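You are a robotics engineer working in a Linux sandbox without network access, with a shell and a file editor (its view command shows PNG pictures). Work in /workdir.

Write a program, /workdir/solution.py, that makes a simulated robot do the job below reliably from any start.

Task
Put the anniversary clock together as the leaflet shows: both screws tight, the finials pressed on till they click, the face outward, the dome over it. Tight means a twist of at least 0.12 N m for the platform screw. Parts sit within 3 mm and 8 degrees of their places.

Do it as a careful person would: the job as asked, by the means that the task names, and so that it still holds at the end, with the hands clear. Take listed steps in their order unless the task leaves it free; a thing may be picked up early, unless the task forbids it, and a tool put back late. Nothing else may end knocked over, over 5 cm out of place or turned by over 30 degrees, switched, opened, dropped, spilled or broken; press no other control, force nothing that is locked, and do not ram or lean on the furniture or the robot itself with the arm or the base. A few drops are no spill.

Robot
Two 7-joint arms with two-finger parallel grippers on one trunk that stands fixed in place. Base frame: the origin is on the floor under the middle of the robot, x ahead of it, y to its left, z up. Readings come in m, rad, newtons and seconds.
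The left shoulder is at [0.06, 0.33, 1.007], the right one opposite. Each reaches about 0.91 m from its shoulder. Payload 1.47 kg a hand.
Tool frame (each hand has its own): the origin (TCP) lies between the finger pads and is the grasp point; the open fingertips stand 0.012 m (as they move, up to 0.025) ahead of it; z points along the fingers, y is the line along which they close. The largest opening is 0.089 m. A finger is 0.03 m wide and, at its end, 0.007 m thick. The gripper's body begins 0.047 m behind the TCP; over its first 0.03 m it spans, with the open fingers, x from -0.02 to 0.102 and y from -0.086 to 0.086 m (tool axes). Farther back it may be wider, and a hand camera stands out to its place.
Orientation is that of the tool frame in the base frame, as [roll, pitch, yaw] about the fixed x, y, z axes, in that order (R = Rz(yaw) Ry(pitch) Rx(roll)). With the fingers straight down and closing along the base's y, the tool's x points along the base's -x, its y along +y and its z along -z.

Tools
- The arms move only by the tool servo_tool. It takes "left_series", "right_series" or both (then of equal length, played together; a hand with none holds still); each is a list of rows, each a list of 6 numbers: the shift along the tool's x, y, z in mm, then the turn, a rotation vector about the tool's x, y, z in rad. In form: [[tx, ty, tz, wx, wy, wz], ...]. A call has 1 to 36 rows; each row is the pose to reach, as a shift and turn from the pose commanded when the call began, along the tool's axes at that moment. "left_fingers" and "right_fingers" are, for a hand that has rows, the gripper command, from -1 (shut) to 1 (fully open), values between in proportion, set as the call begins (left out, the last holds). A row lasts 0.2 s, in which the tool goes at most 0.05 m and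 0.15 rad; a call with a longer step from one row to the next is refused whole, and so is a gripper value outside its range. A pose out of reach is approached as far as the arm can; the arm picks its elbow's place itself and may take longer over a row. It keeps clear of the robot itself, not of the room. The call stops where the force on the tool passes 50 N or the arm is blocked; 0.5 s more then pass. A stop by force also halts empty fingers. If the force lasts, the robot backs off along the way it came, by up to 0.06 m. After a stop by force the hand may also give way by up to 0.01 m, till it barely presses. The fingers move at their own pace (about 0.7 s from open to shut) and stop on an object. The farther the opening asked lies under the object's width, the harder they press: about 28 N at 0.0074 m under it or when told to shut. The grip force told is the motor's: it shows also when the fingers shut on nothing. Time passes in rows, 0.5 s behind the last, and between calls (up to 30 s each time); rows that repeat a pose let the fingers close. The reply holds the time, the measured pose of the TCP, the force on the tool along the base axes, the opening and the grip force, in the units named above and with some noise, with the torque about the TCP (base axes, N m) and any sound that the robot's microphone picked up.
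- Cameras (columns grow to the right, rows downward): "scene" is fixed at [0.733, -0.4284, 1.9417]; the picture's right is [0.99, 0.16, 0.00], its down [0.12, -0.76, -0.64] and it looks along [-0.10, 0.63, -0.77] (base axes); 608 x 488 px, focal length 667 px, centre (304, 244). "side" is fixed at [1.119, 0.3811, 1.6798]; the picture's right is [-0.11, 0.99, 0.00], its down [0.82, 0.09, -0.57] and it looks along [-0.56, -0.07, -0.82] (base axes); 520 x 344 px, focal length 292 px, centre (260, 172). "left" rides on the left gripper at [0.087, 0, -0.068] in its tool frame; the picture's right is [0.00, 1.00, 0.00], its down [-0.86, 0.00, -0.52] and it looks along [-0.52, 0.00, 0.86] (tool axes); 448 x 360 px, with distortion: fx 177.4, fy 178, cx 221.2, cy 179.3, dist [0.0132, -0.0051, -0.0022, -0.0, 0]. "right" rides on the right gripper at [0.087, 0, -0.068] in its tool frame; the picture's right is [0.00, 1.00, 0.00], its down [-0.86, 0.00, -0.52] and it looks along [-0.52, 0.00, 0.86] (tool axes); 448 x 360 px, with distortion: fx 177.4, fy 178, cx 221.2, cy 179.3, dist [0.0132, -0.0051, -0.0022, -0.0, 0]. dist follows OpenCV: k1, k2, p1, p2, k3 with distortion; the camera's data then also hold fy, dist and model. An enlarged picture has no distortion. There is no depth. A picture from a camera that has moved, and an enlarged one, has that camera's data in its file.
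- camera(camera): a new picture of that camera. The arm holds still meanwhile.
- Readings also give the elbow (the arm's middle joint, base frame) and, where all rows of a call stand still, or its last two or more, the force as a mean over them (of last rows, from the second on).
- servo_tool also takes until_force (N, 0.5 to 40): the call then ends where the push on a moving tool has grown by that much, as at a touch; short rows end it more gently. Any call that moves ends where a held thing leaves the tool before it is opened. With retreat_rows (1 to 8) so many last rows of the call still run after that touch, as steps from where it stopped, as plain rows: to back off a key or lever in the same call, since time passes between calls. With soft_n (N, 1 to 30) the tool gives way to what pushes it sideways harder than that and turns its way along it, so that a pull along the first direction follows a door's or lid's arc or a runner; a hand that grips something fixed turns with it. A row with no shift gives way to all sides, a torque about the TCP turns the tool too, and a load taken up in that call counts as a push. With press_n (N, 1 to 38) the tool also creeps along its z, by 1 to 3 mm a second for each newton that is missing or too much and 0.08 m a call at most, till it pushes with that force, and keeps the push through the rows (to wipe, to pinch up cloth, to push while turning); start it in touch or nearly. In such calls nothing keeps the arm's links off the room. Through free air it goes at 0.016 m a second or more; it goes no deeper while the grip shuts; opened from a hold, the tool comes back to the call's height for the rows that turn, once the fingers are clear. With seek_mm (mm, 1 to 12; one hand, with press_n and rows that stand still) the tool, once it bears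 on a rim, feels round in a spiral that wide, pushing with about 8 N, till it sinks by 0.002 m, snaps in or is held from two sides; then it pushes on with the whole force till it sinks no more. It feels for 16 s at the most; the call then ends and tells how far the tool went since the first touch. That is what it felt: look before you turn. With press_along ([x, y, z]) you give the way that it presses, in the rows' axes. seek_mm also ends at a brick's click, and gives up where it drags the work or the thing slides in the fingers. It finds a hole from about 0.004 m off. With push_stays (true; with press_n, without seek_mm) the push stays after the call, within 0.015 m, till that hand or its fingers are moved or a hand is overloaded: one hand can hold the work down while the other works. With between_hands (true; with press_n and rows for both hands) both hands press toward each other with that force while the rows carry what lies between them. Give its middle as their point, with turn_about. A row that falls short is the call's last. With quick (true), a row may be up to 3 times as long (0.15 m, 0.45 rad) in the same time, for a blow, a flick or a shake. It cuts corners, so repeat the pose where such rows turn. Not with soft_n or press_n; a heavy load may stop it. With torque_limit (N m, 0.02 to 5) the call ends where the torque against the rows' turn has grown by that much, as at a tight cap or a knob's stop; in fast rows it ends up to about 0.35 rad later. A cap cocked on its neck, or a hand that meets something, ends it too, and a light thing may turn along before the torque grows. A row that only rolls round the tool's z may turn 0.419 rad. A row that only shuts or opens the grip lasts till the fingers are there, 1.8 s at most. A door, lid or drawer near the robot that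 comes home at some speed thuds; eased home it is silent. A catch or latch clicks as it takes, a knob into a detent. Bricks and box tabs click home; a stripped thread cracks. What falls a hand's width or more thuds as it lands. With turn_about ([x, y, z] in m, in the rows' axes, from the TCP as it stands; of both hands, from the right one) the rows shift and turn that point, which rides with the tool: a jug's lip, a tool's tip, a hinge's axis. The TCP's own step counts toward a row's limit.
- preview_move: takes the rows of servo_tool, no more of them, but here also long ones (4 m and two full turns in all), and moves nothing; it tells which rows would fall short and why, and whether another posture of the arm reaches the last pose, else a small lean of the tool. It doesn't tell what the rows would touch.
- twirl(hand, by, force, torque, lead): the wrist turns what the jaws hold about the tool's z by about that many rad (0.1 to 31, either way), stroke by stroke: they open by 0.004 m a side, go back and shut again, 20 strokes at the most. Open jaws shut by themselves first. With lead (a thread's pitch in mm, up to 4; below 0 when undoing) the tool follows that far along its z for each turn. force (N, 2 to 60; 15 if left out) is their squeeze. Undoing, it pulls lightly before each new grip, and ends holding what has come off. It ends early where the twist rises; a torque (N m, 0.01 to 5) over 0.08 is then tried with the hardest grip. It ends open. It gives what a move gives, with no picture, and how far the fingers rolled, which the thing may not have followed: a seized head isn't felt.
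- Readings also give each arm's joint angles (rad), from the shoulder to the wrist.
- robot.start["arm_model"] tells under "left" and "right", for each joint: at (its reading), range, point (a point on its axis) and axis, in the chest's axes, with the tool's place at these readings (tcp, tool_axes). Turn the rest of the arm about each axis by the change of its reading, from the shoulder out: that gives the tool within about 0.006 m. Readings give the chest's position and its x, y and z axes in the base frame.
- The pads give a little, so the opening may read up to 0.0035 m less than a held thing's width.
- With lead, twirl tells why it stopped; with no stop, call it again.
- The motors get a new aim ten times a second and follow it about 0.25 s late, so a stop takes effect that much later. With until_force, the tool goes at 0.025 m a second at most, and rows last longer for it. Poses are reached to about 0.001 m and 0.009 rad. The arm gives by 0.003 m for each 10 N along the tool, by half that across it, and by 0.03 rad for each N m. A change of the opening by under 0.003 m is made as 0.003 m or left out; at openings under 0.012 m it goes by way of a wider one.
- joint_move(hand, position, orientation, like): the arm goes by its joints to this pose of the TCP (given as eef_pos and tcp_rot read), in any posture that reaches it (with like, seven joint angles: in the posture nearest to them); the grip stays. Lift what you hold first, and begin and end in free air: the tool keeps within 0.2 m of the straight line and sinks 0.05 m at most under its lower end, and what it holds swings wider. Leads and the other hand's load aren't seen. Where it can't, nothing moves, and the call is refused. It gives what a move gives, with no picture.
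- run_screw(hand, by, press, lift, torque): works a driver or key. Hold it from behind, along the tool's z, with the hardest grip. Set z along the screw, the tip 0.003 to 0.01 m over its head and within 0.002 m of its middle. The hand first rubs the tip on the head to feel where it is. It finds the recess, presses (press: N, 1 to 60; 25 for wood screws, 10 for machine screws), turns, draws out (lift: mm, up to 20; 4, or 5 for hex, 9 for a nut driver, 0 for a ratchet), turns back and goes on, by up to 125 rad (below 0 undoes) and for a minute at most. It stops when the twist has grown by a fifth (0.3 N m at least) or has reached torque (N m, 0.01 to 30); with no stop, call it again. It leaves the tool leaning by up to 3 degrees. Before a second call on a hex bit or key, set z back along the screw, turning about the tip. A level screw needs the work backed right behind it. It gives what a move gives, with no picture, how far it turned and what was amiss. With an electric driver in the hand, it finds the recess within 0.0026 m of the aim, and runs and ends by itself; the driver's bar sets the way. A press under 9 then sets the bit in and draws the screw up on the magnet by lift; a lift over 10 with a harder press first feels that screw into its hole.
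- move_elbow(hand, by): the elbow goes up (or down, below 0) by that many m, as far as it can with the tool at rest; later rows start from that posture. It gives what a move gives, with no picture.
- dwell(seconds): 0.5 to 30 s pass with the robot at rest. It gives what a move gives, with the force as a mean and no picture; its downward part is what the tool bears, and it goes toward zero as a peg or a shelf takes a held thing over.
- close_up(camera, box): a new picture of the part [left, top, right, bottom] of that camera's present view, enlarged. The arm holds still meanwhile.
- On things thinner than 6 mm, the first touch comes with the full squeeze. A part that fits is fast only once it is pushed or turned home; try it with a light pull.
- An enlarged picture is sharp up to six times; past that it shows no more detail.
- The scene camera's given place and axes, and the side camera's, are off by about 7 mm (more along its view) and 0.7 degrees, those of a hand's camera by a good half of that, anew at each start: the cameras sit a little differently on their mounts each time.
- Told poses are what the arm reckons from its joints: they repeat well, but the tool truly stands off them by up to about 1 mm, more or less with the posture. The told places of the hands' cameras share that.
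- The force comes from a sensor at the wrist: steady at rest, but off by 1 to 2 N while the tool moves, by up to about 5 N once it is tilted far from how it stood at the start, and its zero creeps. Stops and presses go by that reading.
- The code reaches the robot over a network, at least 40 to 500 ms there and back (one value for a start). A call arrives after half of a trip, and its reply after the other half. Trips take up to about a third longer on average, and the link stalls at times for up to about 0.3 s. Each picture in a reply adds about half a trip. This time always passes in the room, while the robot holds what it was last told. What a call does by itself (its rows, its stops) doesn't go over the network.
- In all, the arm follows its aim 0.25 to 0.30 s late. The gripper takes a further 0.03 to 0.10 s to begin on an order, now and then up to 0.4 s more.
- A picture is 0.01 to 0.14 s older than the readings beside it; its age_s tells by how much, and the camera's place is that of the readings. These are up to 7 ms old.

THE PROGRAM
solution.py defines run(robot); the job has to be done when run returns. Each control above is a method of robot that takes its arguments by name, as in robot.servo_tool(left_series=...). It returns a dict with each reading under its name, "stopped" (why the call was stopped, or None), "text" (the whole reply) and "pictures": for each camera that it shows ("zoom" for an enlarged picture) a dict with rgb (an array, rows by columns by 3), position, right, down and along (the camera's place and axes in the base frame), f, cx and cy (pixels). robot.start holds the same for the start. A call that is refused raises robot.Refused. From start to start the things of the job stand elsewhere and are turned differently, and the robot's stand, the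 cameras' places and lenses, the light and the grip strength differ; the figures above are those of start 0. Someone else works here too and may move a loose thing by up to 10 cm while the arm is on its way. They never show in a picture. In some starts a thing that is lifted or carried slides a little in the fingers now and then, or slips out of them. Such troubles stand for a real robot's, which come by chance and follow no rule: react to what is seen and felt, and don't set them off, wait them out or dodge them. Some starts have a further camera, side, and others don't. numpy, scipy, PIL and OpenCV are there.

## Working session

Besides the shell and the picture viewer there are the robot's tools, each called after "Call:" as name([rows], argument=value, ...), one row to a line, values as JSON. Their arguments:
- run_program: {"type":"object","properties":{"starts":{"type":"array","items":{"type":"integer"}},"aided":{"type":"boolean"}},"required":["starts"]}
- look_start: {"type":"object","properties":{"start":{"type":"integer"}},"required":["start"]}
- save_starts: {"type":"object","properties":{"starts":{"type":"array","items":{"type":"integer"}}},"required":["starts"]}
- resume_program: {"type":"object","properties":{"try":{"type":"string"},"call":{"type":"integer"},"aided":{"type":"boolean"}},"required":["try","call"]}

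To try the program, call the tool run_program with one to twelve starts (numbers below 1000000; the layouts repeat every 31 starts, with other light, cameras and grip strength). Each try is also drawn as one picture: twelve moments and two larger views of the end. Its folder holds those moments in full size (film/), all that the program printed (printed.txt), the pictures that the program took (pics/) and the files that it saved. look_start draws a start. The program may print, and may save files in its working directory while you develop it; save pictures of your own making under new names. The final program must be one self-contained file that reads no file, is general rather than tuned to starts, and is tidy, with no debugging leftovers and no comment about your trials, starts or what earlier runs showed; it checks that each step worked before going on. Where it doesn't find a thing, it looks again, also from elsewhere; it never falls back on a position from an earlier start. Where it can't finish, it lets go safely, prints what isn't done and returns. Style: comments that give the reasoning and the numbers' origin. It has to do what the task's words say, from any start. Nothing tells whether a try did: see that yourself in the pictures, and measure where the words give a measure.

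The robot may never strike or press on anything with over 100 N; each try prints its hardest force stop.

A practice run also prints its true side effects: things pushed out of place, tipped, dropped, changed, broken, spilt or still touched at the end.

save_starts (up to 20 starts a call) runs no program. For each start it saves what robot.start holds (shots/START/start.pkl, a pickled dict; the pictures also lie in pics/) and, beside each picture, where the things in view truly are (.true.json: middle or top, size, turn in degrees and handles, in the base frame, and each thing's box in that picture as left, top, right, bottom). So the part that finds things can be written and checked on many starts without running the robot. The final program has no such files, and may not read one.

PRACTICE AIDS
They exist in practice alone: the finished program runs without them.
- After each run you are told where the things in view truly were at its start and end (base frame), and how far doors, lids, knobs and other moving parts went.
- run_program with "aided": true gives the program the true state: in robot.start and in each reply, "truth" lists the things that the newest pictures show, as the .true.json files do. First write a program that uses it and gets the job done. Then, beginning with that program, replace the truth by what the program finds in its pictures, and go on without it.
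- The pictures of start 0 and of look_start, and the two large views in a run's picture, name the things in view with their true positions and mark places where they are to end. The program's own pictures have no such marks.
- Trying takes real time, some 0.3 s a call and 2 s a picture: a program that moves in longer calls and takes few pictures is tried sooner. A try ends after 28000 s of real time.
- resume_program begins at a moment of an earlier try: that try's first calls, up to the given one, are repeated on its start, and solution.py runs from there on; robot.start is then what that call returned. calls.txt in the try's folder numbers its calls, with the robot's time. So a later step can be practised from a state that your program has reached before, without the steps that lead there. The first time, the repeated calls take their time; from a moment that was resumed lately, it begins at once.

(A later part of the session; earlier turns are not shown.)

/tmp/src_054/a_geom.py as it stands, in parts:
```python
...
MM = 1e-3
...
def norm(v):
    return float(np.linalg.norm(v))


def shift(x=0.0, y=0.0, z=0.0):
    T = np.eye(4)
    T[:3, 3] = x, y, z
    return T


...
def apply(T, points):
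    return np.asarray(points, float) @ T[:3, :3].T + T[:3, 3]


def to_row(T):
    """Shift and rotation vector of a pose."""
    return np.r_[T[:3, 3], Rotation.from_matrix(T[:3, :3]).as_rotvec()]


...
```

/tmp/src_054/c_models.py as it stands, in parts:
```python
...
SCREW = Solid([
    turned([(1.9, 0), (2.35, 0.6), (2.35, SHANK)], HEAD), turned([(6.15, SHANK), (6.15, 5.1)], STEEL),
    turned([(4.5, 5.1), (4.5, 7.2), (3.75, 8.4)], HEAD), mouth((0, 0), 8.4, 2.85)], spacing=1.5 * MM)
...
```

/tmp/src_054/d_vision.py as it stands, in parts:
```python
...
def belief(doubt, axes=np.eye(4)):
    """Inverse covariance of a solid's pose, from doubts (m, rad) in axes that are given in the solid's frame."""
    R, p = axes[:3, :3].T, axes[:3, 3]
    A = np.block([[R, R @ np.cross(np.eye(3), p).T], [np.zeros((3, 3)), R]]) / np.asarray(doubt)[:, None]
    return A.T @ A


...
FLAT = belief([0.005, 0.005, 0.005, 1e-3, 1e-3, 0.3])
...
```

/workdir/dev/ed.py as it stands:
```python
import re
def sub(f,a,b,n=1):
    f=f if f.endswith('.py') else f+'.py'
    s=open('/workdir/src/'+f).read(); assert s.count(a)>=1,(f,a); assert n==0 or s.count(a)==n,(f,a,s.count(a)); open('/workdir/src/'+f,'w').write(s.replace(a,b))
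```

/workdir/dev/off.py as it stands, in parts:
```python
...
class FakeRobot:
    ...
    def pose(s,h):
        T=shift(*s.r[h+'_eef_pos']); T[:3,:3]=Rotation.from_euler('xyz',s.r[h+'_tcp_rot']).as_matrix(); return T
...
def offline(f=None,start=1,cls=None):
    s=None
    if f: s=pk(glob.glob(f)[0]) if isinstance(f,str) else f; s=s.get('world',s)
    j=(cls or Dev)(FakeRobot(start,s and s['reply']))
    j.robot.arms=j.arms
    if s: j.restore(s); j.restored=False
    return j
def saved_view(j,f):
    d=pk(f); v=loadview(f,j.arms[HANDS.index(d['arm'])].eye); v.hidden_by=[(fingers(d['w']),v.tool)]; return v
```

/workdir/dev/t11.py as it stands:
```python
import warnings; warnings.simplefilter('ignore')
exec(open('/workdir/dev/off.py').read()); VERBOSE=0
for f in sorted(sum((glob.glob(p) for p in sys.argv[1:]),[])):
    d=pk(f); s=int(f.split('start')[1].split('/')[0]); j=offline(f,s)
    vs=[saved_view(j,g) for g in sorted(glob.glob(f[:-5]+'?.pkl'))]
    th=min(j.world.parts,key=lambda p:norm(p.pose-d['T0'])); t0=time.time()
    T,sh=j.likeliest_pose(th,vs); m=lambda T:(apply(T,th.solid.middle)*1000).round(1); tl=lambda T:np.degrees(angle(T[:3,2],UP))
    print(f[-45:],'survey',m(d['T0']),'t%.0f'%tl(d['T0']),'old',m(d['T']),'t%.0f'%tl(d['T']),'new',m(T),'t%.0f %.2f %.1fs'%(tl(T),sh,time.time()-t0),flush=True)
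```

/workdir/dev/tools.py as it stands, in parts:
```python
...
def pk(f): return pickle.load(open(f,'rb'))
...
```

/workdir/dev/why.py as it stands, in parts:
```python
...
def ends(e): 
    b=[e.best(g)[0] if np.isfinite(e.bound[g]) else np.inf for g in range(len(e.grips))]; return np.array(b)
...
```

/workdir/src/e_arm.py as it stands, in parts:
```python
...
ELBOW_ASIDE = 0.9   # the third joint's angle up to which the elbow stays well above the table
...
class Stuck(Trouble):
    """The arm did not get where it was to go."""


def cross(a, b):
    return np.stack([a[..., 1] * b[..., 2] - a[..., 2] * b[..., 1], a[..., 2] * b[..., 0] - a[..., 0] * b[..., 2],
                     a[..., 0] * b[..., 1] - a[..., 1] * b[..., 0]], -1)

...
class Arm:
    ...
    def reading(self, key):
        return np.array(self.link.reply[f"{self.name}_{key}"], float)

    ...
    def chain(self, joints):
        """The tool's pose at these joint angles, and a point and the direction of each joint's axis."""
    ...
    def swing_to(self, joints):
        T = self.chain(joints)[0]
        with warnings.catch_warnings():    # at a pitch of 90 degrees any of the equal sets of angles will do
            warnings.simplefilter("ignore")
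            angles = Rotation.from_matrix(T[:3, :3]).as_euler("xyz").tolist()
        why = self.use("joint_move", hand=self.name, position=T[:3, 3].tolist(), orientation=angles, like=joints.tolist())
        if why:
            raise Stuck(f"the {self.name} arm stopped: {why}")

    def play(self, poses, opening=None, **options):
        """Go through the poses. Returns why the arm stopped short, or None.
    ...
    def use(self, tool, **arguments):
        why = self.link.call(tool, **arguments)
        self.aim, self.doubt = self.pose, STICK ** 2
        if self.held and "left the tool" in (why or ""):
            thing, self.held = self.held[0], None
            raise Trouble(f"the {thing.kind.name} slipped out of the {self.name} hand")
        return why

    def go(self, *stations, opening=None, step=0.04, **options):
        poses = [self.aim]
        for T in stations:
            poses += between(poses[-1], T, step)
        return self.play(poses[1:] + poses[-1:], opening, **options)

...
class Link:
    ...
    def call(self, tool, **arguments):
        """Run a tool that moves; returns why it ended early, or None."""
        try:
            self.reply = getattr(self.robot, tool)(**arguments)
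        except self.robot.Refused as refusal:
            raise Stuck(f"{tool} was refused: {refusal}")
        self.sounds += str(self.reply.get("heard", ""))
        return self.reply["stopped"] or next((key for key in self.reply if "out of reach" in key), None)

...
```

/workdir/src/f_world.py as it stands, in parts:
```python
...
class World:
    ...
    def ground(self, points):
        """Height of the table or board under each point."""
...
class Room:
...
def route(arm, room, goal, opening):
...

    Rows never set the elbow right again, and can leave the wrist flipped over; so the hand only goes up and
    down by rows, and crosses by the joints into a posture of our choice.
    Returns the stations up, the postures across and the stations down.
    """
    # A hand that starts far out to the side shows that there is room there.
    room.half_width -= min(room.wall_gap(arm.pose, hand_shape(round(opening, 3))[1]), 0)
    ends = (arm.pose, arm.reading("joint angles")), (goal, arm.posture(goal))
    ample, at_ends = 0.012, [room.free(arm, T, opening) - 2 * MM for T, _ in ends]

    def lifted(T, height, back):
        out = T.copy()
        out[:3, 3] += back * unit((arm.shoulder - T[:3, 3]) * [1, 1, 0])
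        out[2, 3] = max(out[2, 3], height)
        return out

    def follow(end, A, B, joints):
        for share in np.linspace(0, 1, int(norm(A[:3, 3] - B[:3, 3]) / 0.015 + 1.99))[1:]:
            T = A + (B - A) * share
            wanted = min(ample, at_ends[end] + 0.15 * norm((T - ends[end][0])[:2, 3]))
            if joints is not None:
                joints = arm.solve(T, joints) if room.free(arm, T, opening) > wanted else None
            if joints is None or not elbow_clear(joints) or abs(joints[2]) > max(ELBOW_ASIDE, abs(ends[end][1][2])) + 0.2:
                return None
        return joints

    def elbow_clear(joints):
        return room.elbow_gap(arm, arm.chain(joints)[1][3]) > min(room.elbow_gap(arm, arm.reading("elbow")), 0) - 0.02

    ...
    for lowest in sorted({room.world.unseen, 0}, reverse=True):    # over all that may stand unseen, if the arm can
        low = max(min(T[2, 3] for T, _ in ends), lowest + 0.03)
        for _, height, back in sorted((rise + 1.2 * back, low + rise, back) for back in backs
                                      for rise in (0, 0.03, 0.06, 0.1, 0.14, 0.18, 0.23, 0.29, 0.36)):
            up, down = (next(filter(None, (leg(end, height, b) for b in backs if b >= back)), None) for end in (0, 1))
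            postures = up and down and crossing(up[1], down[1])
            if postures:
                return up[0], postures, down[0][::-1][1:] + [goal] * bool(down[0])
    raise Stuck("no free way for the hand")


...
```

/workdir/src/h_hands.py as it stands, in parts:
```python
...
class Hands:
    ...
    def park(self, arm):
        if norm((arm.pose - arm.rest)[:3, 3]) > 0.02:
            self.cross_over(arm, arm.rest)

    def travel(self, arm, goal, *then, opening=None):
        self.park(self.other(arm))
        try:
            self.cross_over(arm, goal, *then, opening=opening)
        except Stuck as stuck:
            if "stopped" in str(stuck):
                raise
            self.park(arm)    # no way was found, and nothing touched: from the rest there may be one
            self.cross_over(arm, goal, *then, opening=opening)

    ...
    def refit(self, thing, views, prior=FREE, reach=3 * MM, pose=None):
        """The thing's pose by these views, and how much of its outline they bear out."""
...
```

```bash
cd /workdir; export OMP_NUM_THREADS=1 OPENBLAS_NUM_THREADS=1; python - <<'E'
exec(open('/workdir/dev/ed.py').read())
sub('e_arm','''    """The arm did not get where it was to go."""
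''','''    """The arm did not get where it was to go."""


class NoWay(Stuck):
    """The arm did not set out, so nothing was touched."""
''')
sub('e_arm','''        why = self.use("joint_move", hand=self.name, position=T[:3, 3].tolist(), orientation=angles, like=joints.tolist())
''','''        try:
            why = self.use("joint_move", hand=self.name, position=T[:3, 3].tolist(), orientation=angles, like=joints.tolist())
        except NoWay:    # rows lead the hand the same way, if not into the same posture
            why = self.go(*[self.chain(between_them)[0] for between_them in np.linspace(self.reading("joint angles"), joints, 9)[1:]])
''')
sub('e_arm','raise Stuck(f"{tool} was refused','raise NoWay(f"{tool} was refused')
sub('f_world','raise Stuck("no free way','raise NoWay("no free way')
sub('h_hands','''        except Stuck as stuck:
            if "stopped" in str(stuck):
                raise
            self.park(arm)    # no way was found, and nothing touched: from the rest there may be one
''','''        except NoWay:    # from the rest there may be one
            self.park(arm)
''')
sub('f_world','''            if joints is None or not elbow_clear(joints) or abs(joints[2]) > max(ELBOW_ASIDE, abs(ends[end][1][2])) + 0.2:
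                return None
''','''            if joints is None or not elbow_clear(joints) or (np.abs(joints) > rolls[end])[[2, 4]].any():
                return None
''')
sub('f_world','''    ample, at_ends = 0.012,''','''    rolls = [np.maximum(np.abs(joints), ELBOW_ASIDE) + 0.3 for _, joints in ends if joints is not None] * 2
    ample, at_ends = 0.012,''')
E
python dev/t11.py 'runs/056_start0/n0272_examine_screw0.pkl' 'runs/056_start19/n0132_examine_screw0.pkl'; ls runs/056_start0 | grep -i "examine.*jpg"; ls runs/056_start19 | grep -i "examine.*jpg"; cat src/g_find.py
```

```text
runs/056_start0/n0272_examine_screw0.pkl survey [801.3 118.6 744.4] t180 old [803.9 119.5 744.6] t50 new [803.9 119.5 744.6] t49 0.32 6.8s
runs/056_start19/n0132_examine_screw0.pkl survey [ 569.4 -375.8  744.5] t46 old [ 564.7 -376.9  743.8] t52 new [ 564.7 -377.   743.8] t52 0.33 1.5s
n0124_examine_screw0.jpg
n0124_examine_screw1.jpg
n0152_examine_screw0.jpg
n0152_examine_screw1.jpg
n0157_examine_screw0.jpg
n0157_examine_screw1.jpg
n0157_examine_screw2.jpg
n0267_examine_screw0.jpg
n0267_examine_screw1.jpg
n0272_examine_screw0.jpg
n0272_examine_screw1.jpg
n0272_examine_screw2.jpg
n0132_examine_screw0.jpg
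n0132_examine_screw1.jpg
n0137_examine_screw0.jpg
n0137_examine_screw1.jpg
n0137_examine_screw2.jpg
n0256_examine_screw0.jpg
n0256_examine_screw1.jpg
n0298_examine_screw0.jpg
n0298_examine_screw1.jpg
n0326_examine_screw0.jpg
n0326_examine_screw1.jpg
n0352_examine_screw0.jpg
n0352_examine_screw1.jpg
n0384_examine_screw0.jpg
n0384_examine_screw1.jpg
# ---------------------------------------------------------------- finding things on the table

class Chart:
    """A level square as a picture: its columns run along the base's x, its rows along y."""

    def __init__(self, centre, half, step):
        self.step, self.z, self.n = step, centre[2], 2 * int(half / step) + 1
        self.corner = np.array(centre[:2]) - step * (self.n // 2)

    def place(self, pixels):
        pixels = np.asarray(pixels, float)
        return np.concatenate([self.corner + self.step * pixels, np.full((*pixels.shape[:-1], 1), self.z)], -1)

    def places(self):
        return self.place(np.stack(np.meshgrid(np.arange(self.n), np.arange(self.n)), -1))

    def about(self, point, half):
        """The rows and columns round a point."""
        column, row = np.clip((point[:2] - self.corner) / self.step, 0, self.n - 1)
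        return tuple(slice(max(int(c - half / self.step), 0), int(c + half / self.step) + 1) for c in (row, column))

    def lay(self, view, image):
        """An image of that view, as if all that it shows were painted on the square; zero where it shows nothing."""
        return cv2.remap(image, view.project(self.places).astype(np.float32), None, cv2.INTER_LINEAR)

    def cast(self, view, points):
        """Where points come to lie in such an image."""
        eye = view.pose[:3, 3]
        on_square = eye + (points - eye) * ((self.z - eye[2]) / np.minimum(points[:, 2:] - eye[2], -0.02))
        return (on_square[:, :2] - self.corner) / self.step


def paint(image, pixels, value, margin=0):
    ring = cv2.convexHull((np.clip(pixels, -3e4, 3e4) * 16).astype(np.int32))
    cv2.fillConvexPoly(image, ring, value, cv2.LINE_8, 4)
    if margin:
        cv2.polylines(image, [ring], True, value, max(int(2 * margin), 1), cv2.LINE_8, 4)


def grown(mask, by):
    size = 2 * int(round(by)) + 1
    return cv2.dilate(mask.astype(np.uint8), cv2.getStructuringElement(cv2.MORPH_ELLIPSE, (size, size))) > 0


def blueness(view):
    """From 0 to 1. Blue exceeds red by 0.14 of their sum on the boards, and by 0.02 at most on table and walls."""
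    r, _, b = cv2.split(view.smooth)
    ratio = (b - r) / (b + r + 16)
    return np.clip((ratio - np.percentile(ratio, 70) - 0.03) / 0.05, 0, 1)


def find_boards(views, height):
    """Poses of the left and the right board, to about 10 mm; None unless both show."""
    chart = Chart([0.5, 0, height], 1.0, 5 * MM)
    blue = np.max([chart.lay(view, blueness(view)) for view in views], axis=0)
    small = Chart([0, 0, 0], 0.23, chart.step)
    yaws, scores = np.radians(np.arange(0, 90, 2)), []
    for yaw in yaws:
        out = (np.abs(apply(turn(z=-yaw), small.places))[..., :2].max(-1) - 0.1325).astype(np.float32)
        inside, rim = out < 0, (out > 0) & (out < 0.03)
        scores.append(cv2.filter2D(blue, -1, np.float32(inside / inside.sum() - rim / rim.sum())))
    score, found = np.max(scores, axis=0), []
    for _ in range(2):
        row, column = np.unravel_index(score.argmax(), score.shape)
        if score[row, column] < 0.35:
            return None
        found.append((chart.place([column, row]), yaws[np.array(scores)[:, row, column].argmax()], score[row, column]))
        score[lengths(chart.places - found[-1][0]) < 0.27] = 0
    left, right = sorted(found, key=lambda board: -azimuth(board[0]))
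    return [max((shift(*place) @ turn(z=yaw) @ quarter for quarter in spins(4)), key=lambda T: T[:3, 0] @ (right[0] - left[0]))
            for place, yaw, _ in (left, right)]


def match_kernel(image, chart, half, shape, yaws):
    """The best score and pose of a level pattern; shape gives its weights from x and y in its own frame."""
    places, best = Chart([0, 0, 0], half, chart.step).places, (-np.inf, None)
    for yaw in yaws:
        x, y, _ = np.moveaxis(apply(turn(z=-yaw), places), -1, 0)
        within, without = shape(x, y)
        scores = cv2.filter2D(image, -1, np.float32(within / within.sum() - without / without.sum()),
                              borderType=cv2.BORDER_CONSTANT)
        if scores.max() > best[0]:
            best = scores.max(), shift(*chart.place(np.unravel_index(scores.argmax(), scores.shape)[::-1])) @ turn(z=yaw)
    return best


def rough_poses(kind, steps=1):
    """The ways in which a part may be met with, so many times 15 degrees apart."""
    rests = list(kind.rests) + {
        "face": [np.eye(4)],    # in its holder
        "platform": [raised(kind.rests[0], 0.0095), kind.resting(10), kind.resting(20, 90)]}.get(kind.name, [])
    return [yaw @ rest for rest in rests for yaw in ROUND[:1 if kind.round and abs(rest[2, 2]) > 0.999 else None:steps]]


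class Search:
    """Views laid onto one chart of the table, in which parts are told by their silhouettes.

    What stands out from the ground is its redness, (r - g) / (r + g). Counted from the green table's,
    it is -0.02 on the boards, 0.035 on steel and paper and over 0.07 on brass and wood.
    """

    def __init__(self, world, views, centre, half, step):
        self.world, self.chart = world, Chart([*centre[:2], world.table + 4 * MM], half, step)
        self.views, self.red, self.open = views, [], []
        for view in views:
            # The hand fills the picture from 9 degrees under the camera's axis down.
            shown = view.rgb.any(2) & (np.arange(view.size[1])[:, None] < view.centre[1] + 0.16 * view.f)
            steep = lengths(self.chart.places - view.pose[:3, 3]) < 1.7 * (view.pose[2, 3] - self.chart.z)
            red = self.chart.lay(view, view.tones[..., 2]) - view.eye.table_red
            # The table's own tint drifts by up to 0.02 with the angle of view.
            cells = cv2.resize(red, None, fx=step / 0.009, fy=step / 0.009, interpolation=cv2.INTER_AREA)
            self.red.append(red - cv2.resize(np.clip(ndimage.percentile_filter(cells, 30, 9), -0.003, 0.02), red.shape))
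            self.open.append(np.float32((self.chart.lay(view, np.float32(shown)) > 0.99) & steep))

    def keep_to(self, top, leaflet=None):
        """Heed only what lies within this outline of the table's top, and not under the leaflet's easel."""
        mask = np.zeros_like(self.open[0])
        paint(mask, (top - self.chart.corner) / self.chart.step, 1)
        if leaflet:
            easel = apply(leaflet.pose, [(s * x, y, 0) for s in SIDES for x, y in ((0.21, 0), (0.28, 0.03), (0.4, 0.4))])
            paint(mask, (easel[:, :2] - self.chart.corner) / self.chart.step, 0)
        self.open = [weights * mask for weights in self.open]

    def explain(self, thing, margin=2 * MM):
        """From now on, pass over the pixels that a known thing accounts for."""
        for view, red, weights in zip(self.views, self.red, self.open):
            for glass in thing.solid.clear:    # it tints what lies behind it
                tint = np.zeros_like(red)
                paint(tint, self.chart.cast(view, apply(thing.pose, glass.points)), 0.011)
                red += tint
            left = np.ones_like(weights)
            for piece in thing.solid.pieces:
                ground = piece.stuff == BLUE
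                paint(left, self.chart.cast(view, apply(thing.pose, piece.points)), int(ground),
                      0 if ground else margin / self.chart.step)
            weights *= left

    def clues(self, k, steel, window=np.s_[:]):
        """+1 where view k shows that stuff, -1 where it shows bare ground, 0 where it can't tell."""
        scale = ([0.008, 0.028, 0.06, 0.09], [-1, 1, 1, -0.5]) if steel else ([0.008, 0.03, 0.07], [-1, 0.7, 1])
        return np.float32(np.interp(self.red[k][window], *scale) * self.open[k][window])

    def mean_red(self):
        return np.float32(sum(np.clip(red, -0.03, 0.06) * weights for red, weights in zip(self.red, self.open))
                          / np.maximum(sum(self.open), 1))

    # ------------------------------------------------------------ the large things

    def table_top(self):
        """Round the largest patch that is neither reddish, as floor and walls are, nor dark in any view."""
        other = sum(self.open) == 0
        for view, red, weights in zip(self.views, self.red, self.open):
            light = self.chart.lay(view, view.smooth[..., 1])
            other |= (weights > 0) & ((red > 0.015) | (light < 0.55 * np.median(light[weights > 0])))
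        bare = np.uint8(~grown(cv2.medianBlur(np.uint8(other), 3), 0.01 / self.chart.step))
        # The boards stand on it, and their wooden edges must not cut it in two.
        boards = np.vstack([apply(board.pose, board.solid.points) for board in self.world.boards])
        paint(bare, (boards[:, :2] - self.chart.corner) / self.chart.step, 1, 0.022 / self.chart.step)
        labels, _ = ndimage.label(bare)
        largest = grown(labels == np.bincount(labels[labels > 0]).argmax(), 0.008 / self.chart.step)
        return self.chart.place(cv2.convexHull(cv2.findNonZero(np.uint8(largest)))[:, 0])[:, :2]

    def leaflet(self):
        """By its lower edge: paper behind it, and bare table before it and beyond its ends."""
        def shape(x, y):
            sheet = (np.abs(x) < 0.21) & (y > 0) & (y < 0.025)
            return sheet, (np.abs(x) < 0.25) & (np.abs(y) < 0.025) & ~sheet

        facing = azimuth(self.world.centre[:3, 0])
        score, pose = match_kernel(self.mean_red(), self.chart, 0.26, shape, facing + np.radians(np.arange(-30, 31, 1.5)))
        prior = belief([0.02, 0.01, 0.002, 0.03, 0.002, 0.05])
        return score > 0.02 and Thing(LEAFLET, fit(LEAFLET, raised(pose, -4 * MM), self.views, prior, (), 0.015, spacing=10)[0])

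    def dome(self):
        """By the brass ring at its foot; the glass hardly shows."""
        def shape(x, y):
            off = np.abs(np.hypot(x, y) - 0.063)
            return off < 0.002, (off > 0.005) & (off < 0.009)

        score, pose = match_kernel(self.mean_red(), self.chart, 0.075, shape, [0])
        pose[2, 3] = self.world.ground(apply(pose, DOME.points)).max()
        pose, share = fit(DOME, pose, self.views_of(pose[:3, 3], 0.06), reach=0.01, rounds=6)
        return score > 0.008 and share > 0.3 and part("dome", pose)

    # ------------------------------------------------------------ the parts

    def agreement(self, places):
        """From -1 to 1: how much the views agree that something not yet explained is at these places."""
        total, count = 0, 0
        for view, red, weights in zip(self.views, self.red, self.open):
            at = np.float32(self.chart.cast(view, places.reshape(-1, 3)).reshape(*places.shape[:-1], 2))
            red, weights = (cv2.remap(image, at, None, cv2.INTER_LINEAR) for image in (red, weights))
            total, count = total + np.clip((red - 0.018) / 0.01, -1, 1) * weights, count + weights
        return np.float32(total / np.maximum(count, 1.4))

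    def sites(self):
        """Where the views agree on something low over the ground, the bulkiest first."""
        step, sites = self.chart.step, []
        for height in (4 * MM, 22 * MM):
            places = self.chart.places.copy()
            places[..., 2] = self.world.ground(places) + height
            filled = np.float32(cv2.GaussianBlur(self.agreement(places), (0, 0), 1.5 * MM / step) > 0.5)
            bulk = cv2.GaussianBlur(filled, (0, 0), 6 * MM / step) * filled
            peaks = (bulk == ndimage.maximum_filter(bulk, int(0.014 / step))) & (bulk > 0.06)
            sites += list(places[peaks][np.argsort(-bulk[peaks])])
        return sites

    def views_of(self, point, radius):
        """The nearest three views in which something round a point is still open to question."""
        window = self.chart.about(point, radius)
        views = [view for view, weights in zip(self.views, self.open) if weights[window].mean() > 0.15]
        return sorted(views, key=lambda view: norm(view.pose[:3, 3] - point))[:3]

    def match(self, solid, poses, reach):
        """The best of these poses, each shifted by up to reach: by what area the views favour it, and the pose."""
        chart, r, best = self.chart, int(reach / self.chart.step), (0.0, None)
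        middle = apply(poses[0], solid.middle)
        shown = [self.views.index(view) for view in self.views_of(middle, solid.radius)]
        window = chart.about(middle, 2.5 * solid.radius + reach + 0.01)
        corner = np.array([window[1].start, window[0].start])
        clues = {k: self.clues(k, solid is SCREW, window) for k in shown}
        pieces = [piece for piece in solid.pieces if piece.stuff != HOLE]
        points, cuts = np.vstack([piece.points for piece in pieces]), np.cumsum([len(piece.points) for piece in pieces])
        for T in poses:
            gain = np.zeros((2 * r + 1,) * 2)
            for k in shown:
                pixels = chart.cast(self.views[k], apply(T, points)) - corner
                low, high = np.floor(pixels.min(0)).astype(int), np.ceil(pixels.max(0)).astype(int) + 1
                if (low >= r).all() and (high + r <= clues[k].shape[::-1]).all():
                    mask = np.zeros((high - low)[::-1], np.float32)
                    for ring in np.split(pixels - low, cuts[:-1]):
                        paint(mask, ring, 1)
                    gain += cv2.matchTemplate(clues[k][low[1] - r:high[1] + r, low[0] - r:high[0] + r], mask, cv2.TM_CCORR)
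            gain *= chart.step ** 2 / max(len(shown), 1)
            if gain.max() > best[0]:
                row, column = np.unravel_index(gain.argmax(), gain.shape)
                best = gain.max(), shift((column - r) * chart.step, (row - r) * chart.step) @ T
        return best

    def identify(self, site, kinds):
        """The part that accounts best for what shows at a site, if its edges bear it out."""
        foot, rivals = shift(*site[:2], self.world.ground(site)), []
        for kind in kinds:
            solid = kind.solid
            _, T = self.match(solid, [foot @ pose for pose in rough_poses(kind)], 0.6 * solid.radius + 4 * MM)
            if T is not None:
                about = shift(*apply(T, solid.middle))
                # Near a board's edge it may stand at either height.
                grounds = np.unique(self.world.ground((about @ spins(8) @ shift(x=0.008))[:, :3, 3]))
                rivals.append((*self.match(solid, [raised(about @ turn(z=a) @ inv(about) @ T, ground - foot[2, 3])
                                                   for a in (0, -0.09, 0.09) for ground in grounds], 7 * MM), kind))
        best = 0.0, None
        for gain, T, kind in sorted(rivals, key=lambda rival: -rival[0]):
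            if gain > max(best[0], 15 * MM ** 2):
                middle, small = apply(T, kind.solid.middle), kind.solid.radius < 0.02
                prior = belief([0.004, 0.004, 0.0006] + [0.03 if small else 0.3] * 2 + [0.3], inv(T) @ shift(*middle))
                T, share = fit(kind.solid, T, self.views_of(middle, kind.solid.radius), prior,
                               self.world.near(middle, kind.solid.radius + 0.06), 5 * MM, spacing=3)
                if share > 0.35 and gain * share ** 2 > best[0]:
                    best = gain * share ** 2, part(kind.name, T, share)
        return best[1]

    def parts(self, kinds):
        """Find one part after another; the caller explains each before it asks for the next."""
        for site in self.sites():
            for _ in range(3):
                near = site + Chart([0, 0, 0], 2 * MM, MM).places
                thing = self.agreement(near).mean() > 0.3 and self.identify(site, kinds)
                if not thing:
                    break
                yield thing
```

```bash
cd /workdir; export OMP_NUM_THREADS=1 OPENBLAS_NUM_THREADS=1; python - <<'E'
exec(open('/workdir/dev/ed.py').read())
sub('f_world','''    rolls = [np.maximum(np.abs(joints), ELBOW_ASIDE) + 0.3 for _, joints in ends if joints is not None] * 2
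''','')
sub('f_world','''            if joints is None or not elbow_clear(joints) or (np.abs(joints) > rolls[end])[[2, 4]].any():
                return None
''','''            if joints is None or not elbow_clear(joints):
                return None
            if (np.abs(joints) > np.maximum(np.abs(ends[end][1]), ELBOW_ASIDE) + 0.25)[[2, 4]].any():    # a roll runs away
                return None
''')
E
cat > /tmp/t.py <<'E'
import warnings; warnings.simplefilter('ignore')
exec(open('/workdir/dev/off.py').read()); VERBOSE=0
ims=[]
for f in ['runs/056_start0/n0272_examine_screw0.pkl','runs/056_start19/n0137_examine_screw0.pkl']:
    d=pk(f); s=int(f.split('start')[1].split('/')[0]); j=offline(f,s)
    vs=[saved_view(j,g) for g in sorted(glob.glob(f[:-5]+'?.pkl'))]
    th=min(j.world.parts,key=lambda p:norm(p.pose-d['T0']))
    R=th.kind.rests[2]; res=[]
    for dx in np.arange(-6,6.1,1.5):
        for dy in np.arange(-6,6.1,1.5):
            p=th.middle+np.array([dx,dy,0])*MM
            T,sh=j.refit(th,vs,FLAT,1.5*MM,shift(*p[:2],j.world.ground(p))@R)
            res.append((sh,dx,dy,T))
    res.sort(key=lambda r:-r[0])
    print(f,th.middle*1000,j.world.table,[(round(r[0],2),r[1],r[2],(apply(r[3],SCREW.middle)*1000).round(1)) for r in res[:5]])
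    for v in vs: ims.append(cv2.resize(overlay2(v,[(SCREW,res[0][3])]),(448,360)))
cv2.imwrite('/tmp/a.png',np.vstack([np.hstack(ims[:3]),np.hstack(ims[3:6])]))
E
python /tmp/t.py; cat src/d_vision.py | sed -n 60,246p
```

```text
runs/056_start0/n0272_examine_screw0.pkl [801.35 118.59 744.44] 0.7401700428644687 [(0.42, np.float64(3.0), np.float64(1.5), array([804.9, 119.4, 744. ])), (0.41, np.float64(3.0), np.float64(0.0), array([805. , 119.4, 743.9])), (0.35, np.float64(4.5), np.float64(0.0), array([805.5, 119.2, 743.8])), (0.35, np.float64(-1.5), np.float64(3.0), array([800.6, 121.1, 744.6])), (0.35, np.float64(1.5), np.float64(-3.0), array([803.5, 116. , 743.8]))]
runs/056_start19/n0137_examine_screw0.pkl [ 569.38 -375.75  744.51] 0.7402403300272232 [(0.8, np.float64(-3.0), np.float64(0.0), array([ 564.8, -377.6,  744.2])), (0.79, np.float64(-6.0), np.float64(0.0), array([ 564.8, -377.6,  744.4])), (0.73, np.float64(-6.0), np.float64(-1.5), array([ 564.8, -377.7,  744.5])), (0.73, np.float64(-4.5), np.float64(0.0), array([ 564.8, -377.7,  744.5])), (0.73, np.float64(-4.5), np.float64(-3.0), array([ 564.8, -377.7,  744.5]))]
def outline(view, solid, T, others, spacing):
    """Visible points on the borders of a solid's pieces: place, outward normal, stuff within and without."""
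    to_camera = inv(view.pose) @ T
    places, normals, owners = [], [], []
    for k, piece in enumerate(solid.pieces):
        uv = view.pixels(apply(to_camera, piece.points))
        ring = cv2.convexHull(uv.astype(np.float32), returnPoints=False)[:, 0]
        after = np.roll(ring, -1)
        sides = uv[after] - uv[ring]
        lengths = np.maximum(np.hypot(*sides.T), 1e-9)
        ends = np.cumsum(lengths)
        s = np.linspace(0, ends[-1], int(np.clip(ends[-1] / spacing, 8, 400)), endpoint=False) + 0.5
        i = np.minimum(np.searchsorted(ends, s), len(ring) - 1)
        share = (1 - (ends[i] - s) / lengths[i])[:, None]
        places.append(piece.points[ring[i]] * (1 - share) + piece.points[after[i]] * share)
        normals.append(sides[i, ::-1] * [1, -1] / lengths[i, None])
        owners.append(np.full(len(s), k))
    places, normals, owners = np.vstack(places), np.vstack(normals), np.concatenate(owners)
    uv = view.pixels(apply(to_camera, places))
    keep = view.inside(uv, 3)
    places, normals, owners, uv = places[keep], normals[keep], owners[keep], uv[keep]
    n = len(uv)
    piece, stuff, depth = first_hits(view, np.vstack([uv - normals, uv + 2 * normals]),
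                                     [(solid, T), *others, *view.hidden_by])
    foreign_in_front = (piece[n:] >= len(solid.pieces)) & (depth[n:] < depth[:n] + 2 * MM)
    shows = (stuff[:n] != stuff[n:]) | (depth[n:] > depth[:n] + 6 * MM) & (piece[n:] >= len(solid.pieces))
    keep = (piece[:n] == owners) & shows & (stuff[:n] != OTHER) & ~foreign_in_front
    return places[keep], normals[keep], stuff[:n][keep], stuff[n:][keep]


def edge_strength(change, within, without):
    """How well each outward change of (yellow, light, red) suits a border between these stuffs."""
    yellow, light, red = change[..., 0], change[..., 1], change[..., 2]
    any_change = np.sqrt(yellow ** 2 + light ** 2 + red ** 2)
    within, without = within[:, None], without[:, None]
    return np.select(
        [within == without, within == HOLE, without == HOLE, within == BRASS, within == BLACK, within == BLUE,
         without == BRASS, (within == WOOD) & (without == BLUE)],
        [any_change / 2, light, -light, -yellow, light, yellow, yellow, -yellow], any_change)


def changes_across(image, uv, normals, steps):
    """How the image changes along each normal at these steps (pixels), as a mean of three lanes."""
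    steps = np.r_[steps[0] - 1, steps, steps[-1] + 1]
    profile = 0
    for aside in (-1.2, 0, 1.2):
        at = (uv + aside * normals[:, ::-1] * [1, -1])[:, None] + steps[:, None] * normals[:, None]
        profile = profile + cv2.remap(image, at.astype(np.float32), None, cv2.INTER_LINEAR,
                                      borderMode=cv2.BORDER_REPLICATE) / 3
    return profile[:, 2:] - profile[:, :-2]


def best_peak(strength, steps, merit):
    """Place (to a fraction of a step) and height of each row's peak of highest merit."""
    a, b, c = strength[:, :-2], strength[:, 1:-1], strength[:, 2:]
    merit = np.where((b >= a) & (b > c), merit[:, 1:-1], 0)
    i, k = np.arange(len(strength)), merit.argmax(1)
    a, b, c = a[i, k], b[i, k], c[i, k]
    fine = np.clip(0.5 * (a - c) / np.minimum(a - 2 * b + c, -1e-9), -0.5, 0.5)
    return steps[1:-1][k] + fine, np.where(merit[i, k] > 0, b, 0)


def find_edges(view, uv, normals, within, without, reach):
    """Offset (pixels, along the normal) and strength of the likeliest edge within reach of each point."""
    steps = np.arange(-reach - 1, reach + 2.0)
    strength = edge_strength(changes_across(view.tones, uv, normals, steps), within, without)
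    # Strong edges count alike (0.08 is a clear one), so that of two the nearer is taken.
    offset, strength = best_peak(strength, steps, np.tanh(strength / 0.08) * np.exp(-0.8 * (steps / reach) ** 2))
    # Ratios draw a blurred edge toward its dark side, so its exact place is taken from the plain
    # colours: for brass from the blue, of which brass has little in light and shade alike.
    steps = np.arange(-3.0, 4.0)
    change = changes_across(view.smooth, uv + offset[:, None] * normals, normals, steps)
    plain = np.where(((within == BRASS) & (without != BRASS))[:, None], change[..., 2], np.linalg.norm(change, axis=2))
    fine, height = best_peak(plain, steps, plain)
    return offset + np.where(height > 4, fine, 0), strength


def edge_equations(view, T, border, reach):
    """Residuals, weights and their derivatives by the solid's pose and by the camera's offset."""
    places, normals, within, without = border
    to_camera = inv(view.pose) @ T
    P = apply(to_camera, places)
    uv = view.pixels(P)
    offset, strength = find_edges(view, uv, normals, within, without, reach)
    slope = np.c_[normals, -((uv - view.centre) * normals).sum(1) / view.f] * view.f / P[:, 2:]
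    local = slope @ to_camera[:3, :3]
    weight = np.clip((strength - 0.012) / 0.04, 0, 1)
    return offset, weight, np.c_[local, np.cross(places, local)], -np.c_[slope, np.cross(P, slope)]


def pixels_per_metre(view, point):
    return view.f / max(apply(inv(view.pose), point)[2], 0.02)


def belief(doubt, axes=np.eye(4)):
    """Inverse covariance of a solid's pose, from doubts (m, rad) in axes that are given in the solid's frame."""
    R, p = axes[:3, :3].T, axes[:3, 3]
    A = np.block([[R, R @ np.cross(np.eye(3), p).T], [np.zeros((3, 3)), R]]) / np.asarray(doubt)[:, None]
    return A.T @ A


FREE = belief([0.005, 0.005, 0.005, 0.3, 0.3, 0.3])
FLAT = belief([0.005, 0.005, 0.005, 1e-3, 1e-3, 0.3])


def weighed_edges(view, T, solid, border, reach, progress):
    """Edge equations of one view, looking less far for edges as the fit goes on.

    All points of a view err together by about 0.06 mm or 0.2 pixels, however many there are.
    """
    scale = pixels_per_metre(view, apply(T, solid.middle))
    far = max(reach * scale, 3)
    span = int(min(far * (3 / far) ** progress, 40))
    offset, weight, by_pose, by_eye = edge_equations(view, T, border, span)
    found = (np.abs(offset) < max(1.5, 0.25 * MM * scale)) & (weight > 0.15)
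    weight = weight / (1 + (offset / (0.3 * span)) ** 2) * 2 / (max(len(weight), 40) * max(0.2, 6e-5 * scale) ** 2)
    return offset, weight, by_pose, by_eye, found


def fit(solid, T, views, prior=FREE, others=(), reach=3 * MM, rounds=4, spacing=5):
    """Move a solid from T till its outline lies on the edges in the views.

    Returns the pose, and the share of the outline that has an edge under it.
    """
    guess, share = T, 0.0
    for k in range(rounds):
        borders = [(v, outline(v, solid, T, others, spacing)) for v in views]
        borders = [(v, b) for v, b in borders if len(b[0]) > 3]
        if not borders:
            return T, 0.0
        for _ in range(3):
            H, g, hits = prior.copy(), -prior @ to_row(inv(guess) @ T), []
            for view, border in borders:
                offset, weight, J, _, found = weighed_edges(view, T, solid, border, reach, k / max(rounds - 1, 1))
                H += J.T @ (J * weight[:, None])
                g += J.T @ (weight * offset)
                hits.append(found)
            T = T @ from_row(np.linalg.solve(H, g))
            share = float(np.concatenate(hits).mean())
    return T, share


def dial_shows(view, T, others):
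    """From 1 if the side of the face in view has the colour that it should have at this pose, to -1 if it has the other's."""
    facing = unit(view.pose[:3, 3] - apply(T, FACE.middle)) @ -T[:3, 1]
    disc = [(x, -1.5 * np.sign(facing), 27 + z) for x in range(-14, 15, 2) for z in range(-14, 15, 2)]
    pixels = view.project(apply(T, np.array(disc) * MM))
    piece = first_hits(view, pixels, [(FACE, T), *others, *view.hidden_by])[0]
    pixels = pixels[view.inside(pixels) & (piece >= 0) & (piece < len(FACE.pieces))].astype(int)
    # Yellowness is about 0 on the white dial and 0.4 on brass.
    whiteness = np.clip((0.2 - view.tones[pixels[:, 1], pixels[:, 0], 0]) / 0.12, -1, 1)
    return facing * whiteness.sum() / len(disc)


class Sighting:
    """A solid, its pose as far as it is known, and views that show it."""

    def __init__(self, solid, pose, prior, views):
        self.solid, self.pose, self.guess, self.prior, self.views = solid, pose, pose, prior, views


def calibrate(sightings, reach, rounds=6):
    """Fit the cameras' offsets on their mounts together with the poses of things that they saw."""
    eyes = list({view.eye: None for sighting in sightings for view in sighting.views})
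    slot = {unknown: np.arange(6 * k, 6 * k + 6) for k, unknown in enumerate(eyes + sightings)}
    mount = belief([0.004, 0.004, 0.006, 0.007, 0.007, 0.007])
    for k in range(rounds):
        H, g = np.zeros((6 * len(slot),) * 2), np.zeros(6 * len(slot))
        for unknown, prior, error in ([(eye, mount, eye.offset) for eye in eyes]
                                      + [(s, s.prior, inv(s.guess) @ s.pose) for s in sightings]):
            H[np.ix_(slot[unknown], slot[unknown])], g[slot[unknown]] = prior, -prior @ to_row(error)
        for s in sightings:
            for view in s.views:
                border = outline(view, s.solid, s.pose, (), 6)
                if len(border[0]) > 3:
                    offset, weight, by_pose, by_eye, _ = weighed_edges(view, s.pose, s.solid, border, reach,
                                                                       k / (rounds - 1))
                    J, both = np.c_[by_pose, by_eye], np.r_[slot[s], slot[view.eye]]
                    H[np.ix_(both, both)] += J.T @ (J * weight[:, None])
                    g[both] += J.T @ (weight * offset)
        step = np.linalg.solve(H, g)
        for s in sightings:
            s.pose = s.pose @ from_row(step[slot[s]])
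        for eye in eyes:
            eye.offset = eye.offset @ from_row(step[slot[eye]])
```

View /tmp/a.png

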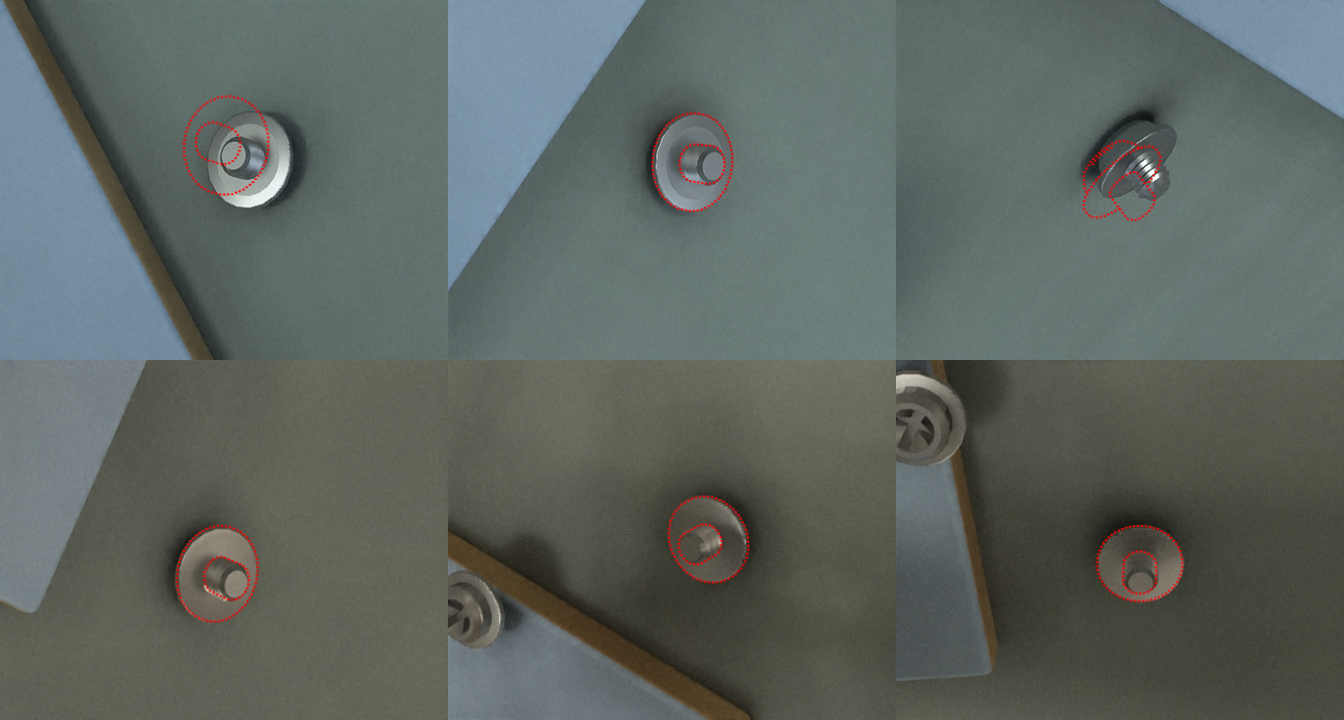

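```bash
cd /workdir; export OMP_NUM_THREADS=1 OPENBLAS_NUM_THREADS=1; cat > /tmp/t.py <<'E'
import warnings; warnings.simplefilter('ignore')
exec(open('/workdir/dev/off.py').read()); VERBOSE=0
for f in ['runs/056_start0/n0272_examine_screw0.pkl','runs/056_start0/n0157_examine_screw0.pkl']:
    d=pk(f); s=int(f.split('start')[1].split('/')[0]); j=offline(f,s)
    vs=[saved_view(j,g) for g in sorted(glob.glob(f[:-5]+'?.pkl'))]
    th=min(j.world.parts,key=lambda p:norm(p.pose-d['T0']))
    R=th.kind.rests[2]
    print(f,d['arm'],to_row(d['off'])*1000)
    for v in vs:
        res=[]
        for dx in np.arange(-6,6.1,1.5):
            for dy in np.arange(-6,6.1,1.5):
                p=th.middle+np.array([dx,dy,0])*MM
                T,sh=j.refit(th,[v],belief([.005,.005,1e-5,1e-3,1e-3,.3]),1.5*MM,shift(*p[:2],j.world.ground(p))@R)
                res.append((sh,dx,dy,T))
        r=max(res,key=lambda r:r[0]); print(round(r[0],2),(apply(r[3],SCREW.middle)*1000).round(1),'cam',v.pose[:3,3]*1000,v.pose[:3,2])
E
python /tmp/t.py; grep -n "jm\|examine" runs/056_start0/log.txt | sed -n '/#26[0-9]/,/#275/p' | cut -c1-170; grep -i "screw" runs/056_start0/printed.txt | head
```

```text
runs/056_start0/n0272_examine_screw0.pkl right [0. 0. 0. 0. 0. 0.]
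0.65 [803.3 115.5 744.4] cam [790.8  52.  879.5] [-0.27  0.39 -0.88]
0.87 [804.7 119.5 744.4] cam [727.9 144.4 873.3] [ 0.38 -0.49 -0.78]
0.7 [801.3 121.3 744.4] cam [673.4  63.6 798.9] [ 0.98  0.18 -0.1 ]
runs/056_start0/n0157_examine_screw0.pkl left [-0.13  1.41  1.08  1.46  9.69  4.  ]
0.0 [985.6 437.9 744.4] cam [812.25 399.08 997.94] [ 0.25  0.22 -0.94]
0.0 [985.6 437.9 744.4] cam [805.62 476.7  994.7 ] [ 0.6  -0.11 -0.8 ]
0.0 [985.6 437.9 744.4] cam [720.51 357.2  876.45] [ 0.78  0.57 -0.25]
81:   #260 jm right dt 2.4 dq 1.40 dp 0.59 miss 0.01 0.8 [0.3 0.9 0.2 1.4 0.3 0.4 0.1]  
82:   #265 jm right dt 1.7 dq 0.86 dp 0.04 miss 0.05 0.9 [ 0.7  1.  -0.2  1.1 -0.2  0.6 -0.7]  
83:#267 t=195 examine screw [802.9 119.7 746.3] tilt 56.8 0.4113
84:   #269 jm right dt 2.8 dq 1.83 dp 0.03 miss 0.29 0.4 [ 0.4  1.1  0.1  1.3 -0.1 -0.3 -2.5]  
85:#272 t=202 examine screw [803.9 119.5 744.6] tilt 49.7 0.348
86:TROUBLE the screw is not where it was ['work', 'bring', 'take', 'examine']
87:   #278 jm right dt 3.4 dq 2.30 dp 0.45 miss 0.13 0.2 [ 0.2 -0.2  0.   1.5  0.   1.8 -0. ]  
While trying to fit the screw (1 to go): the screw is not where it was.
While trying to fit the screw (1 to go): the screw is not where it was.
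Not done: fit the screw (1 to go).
```

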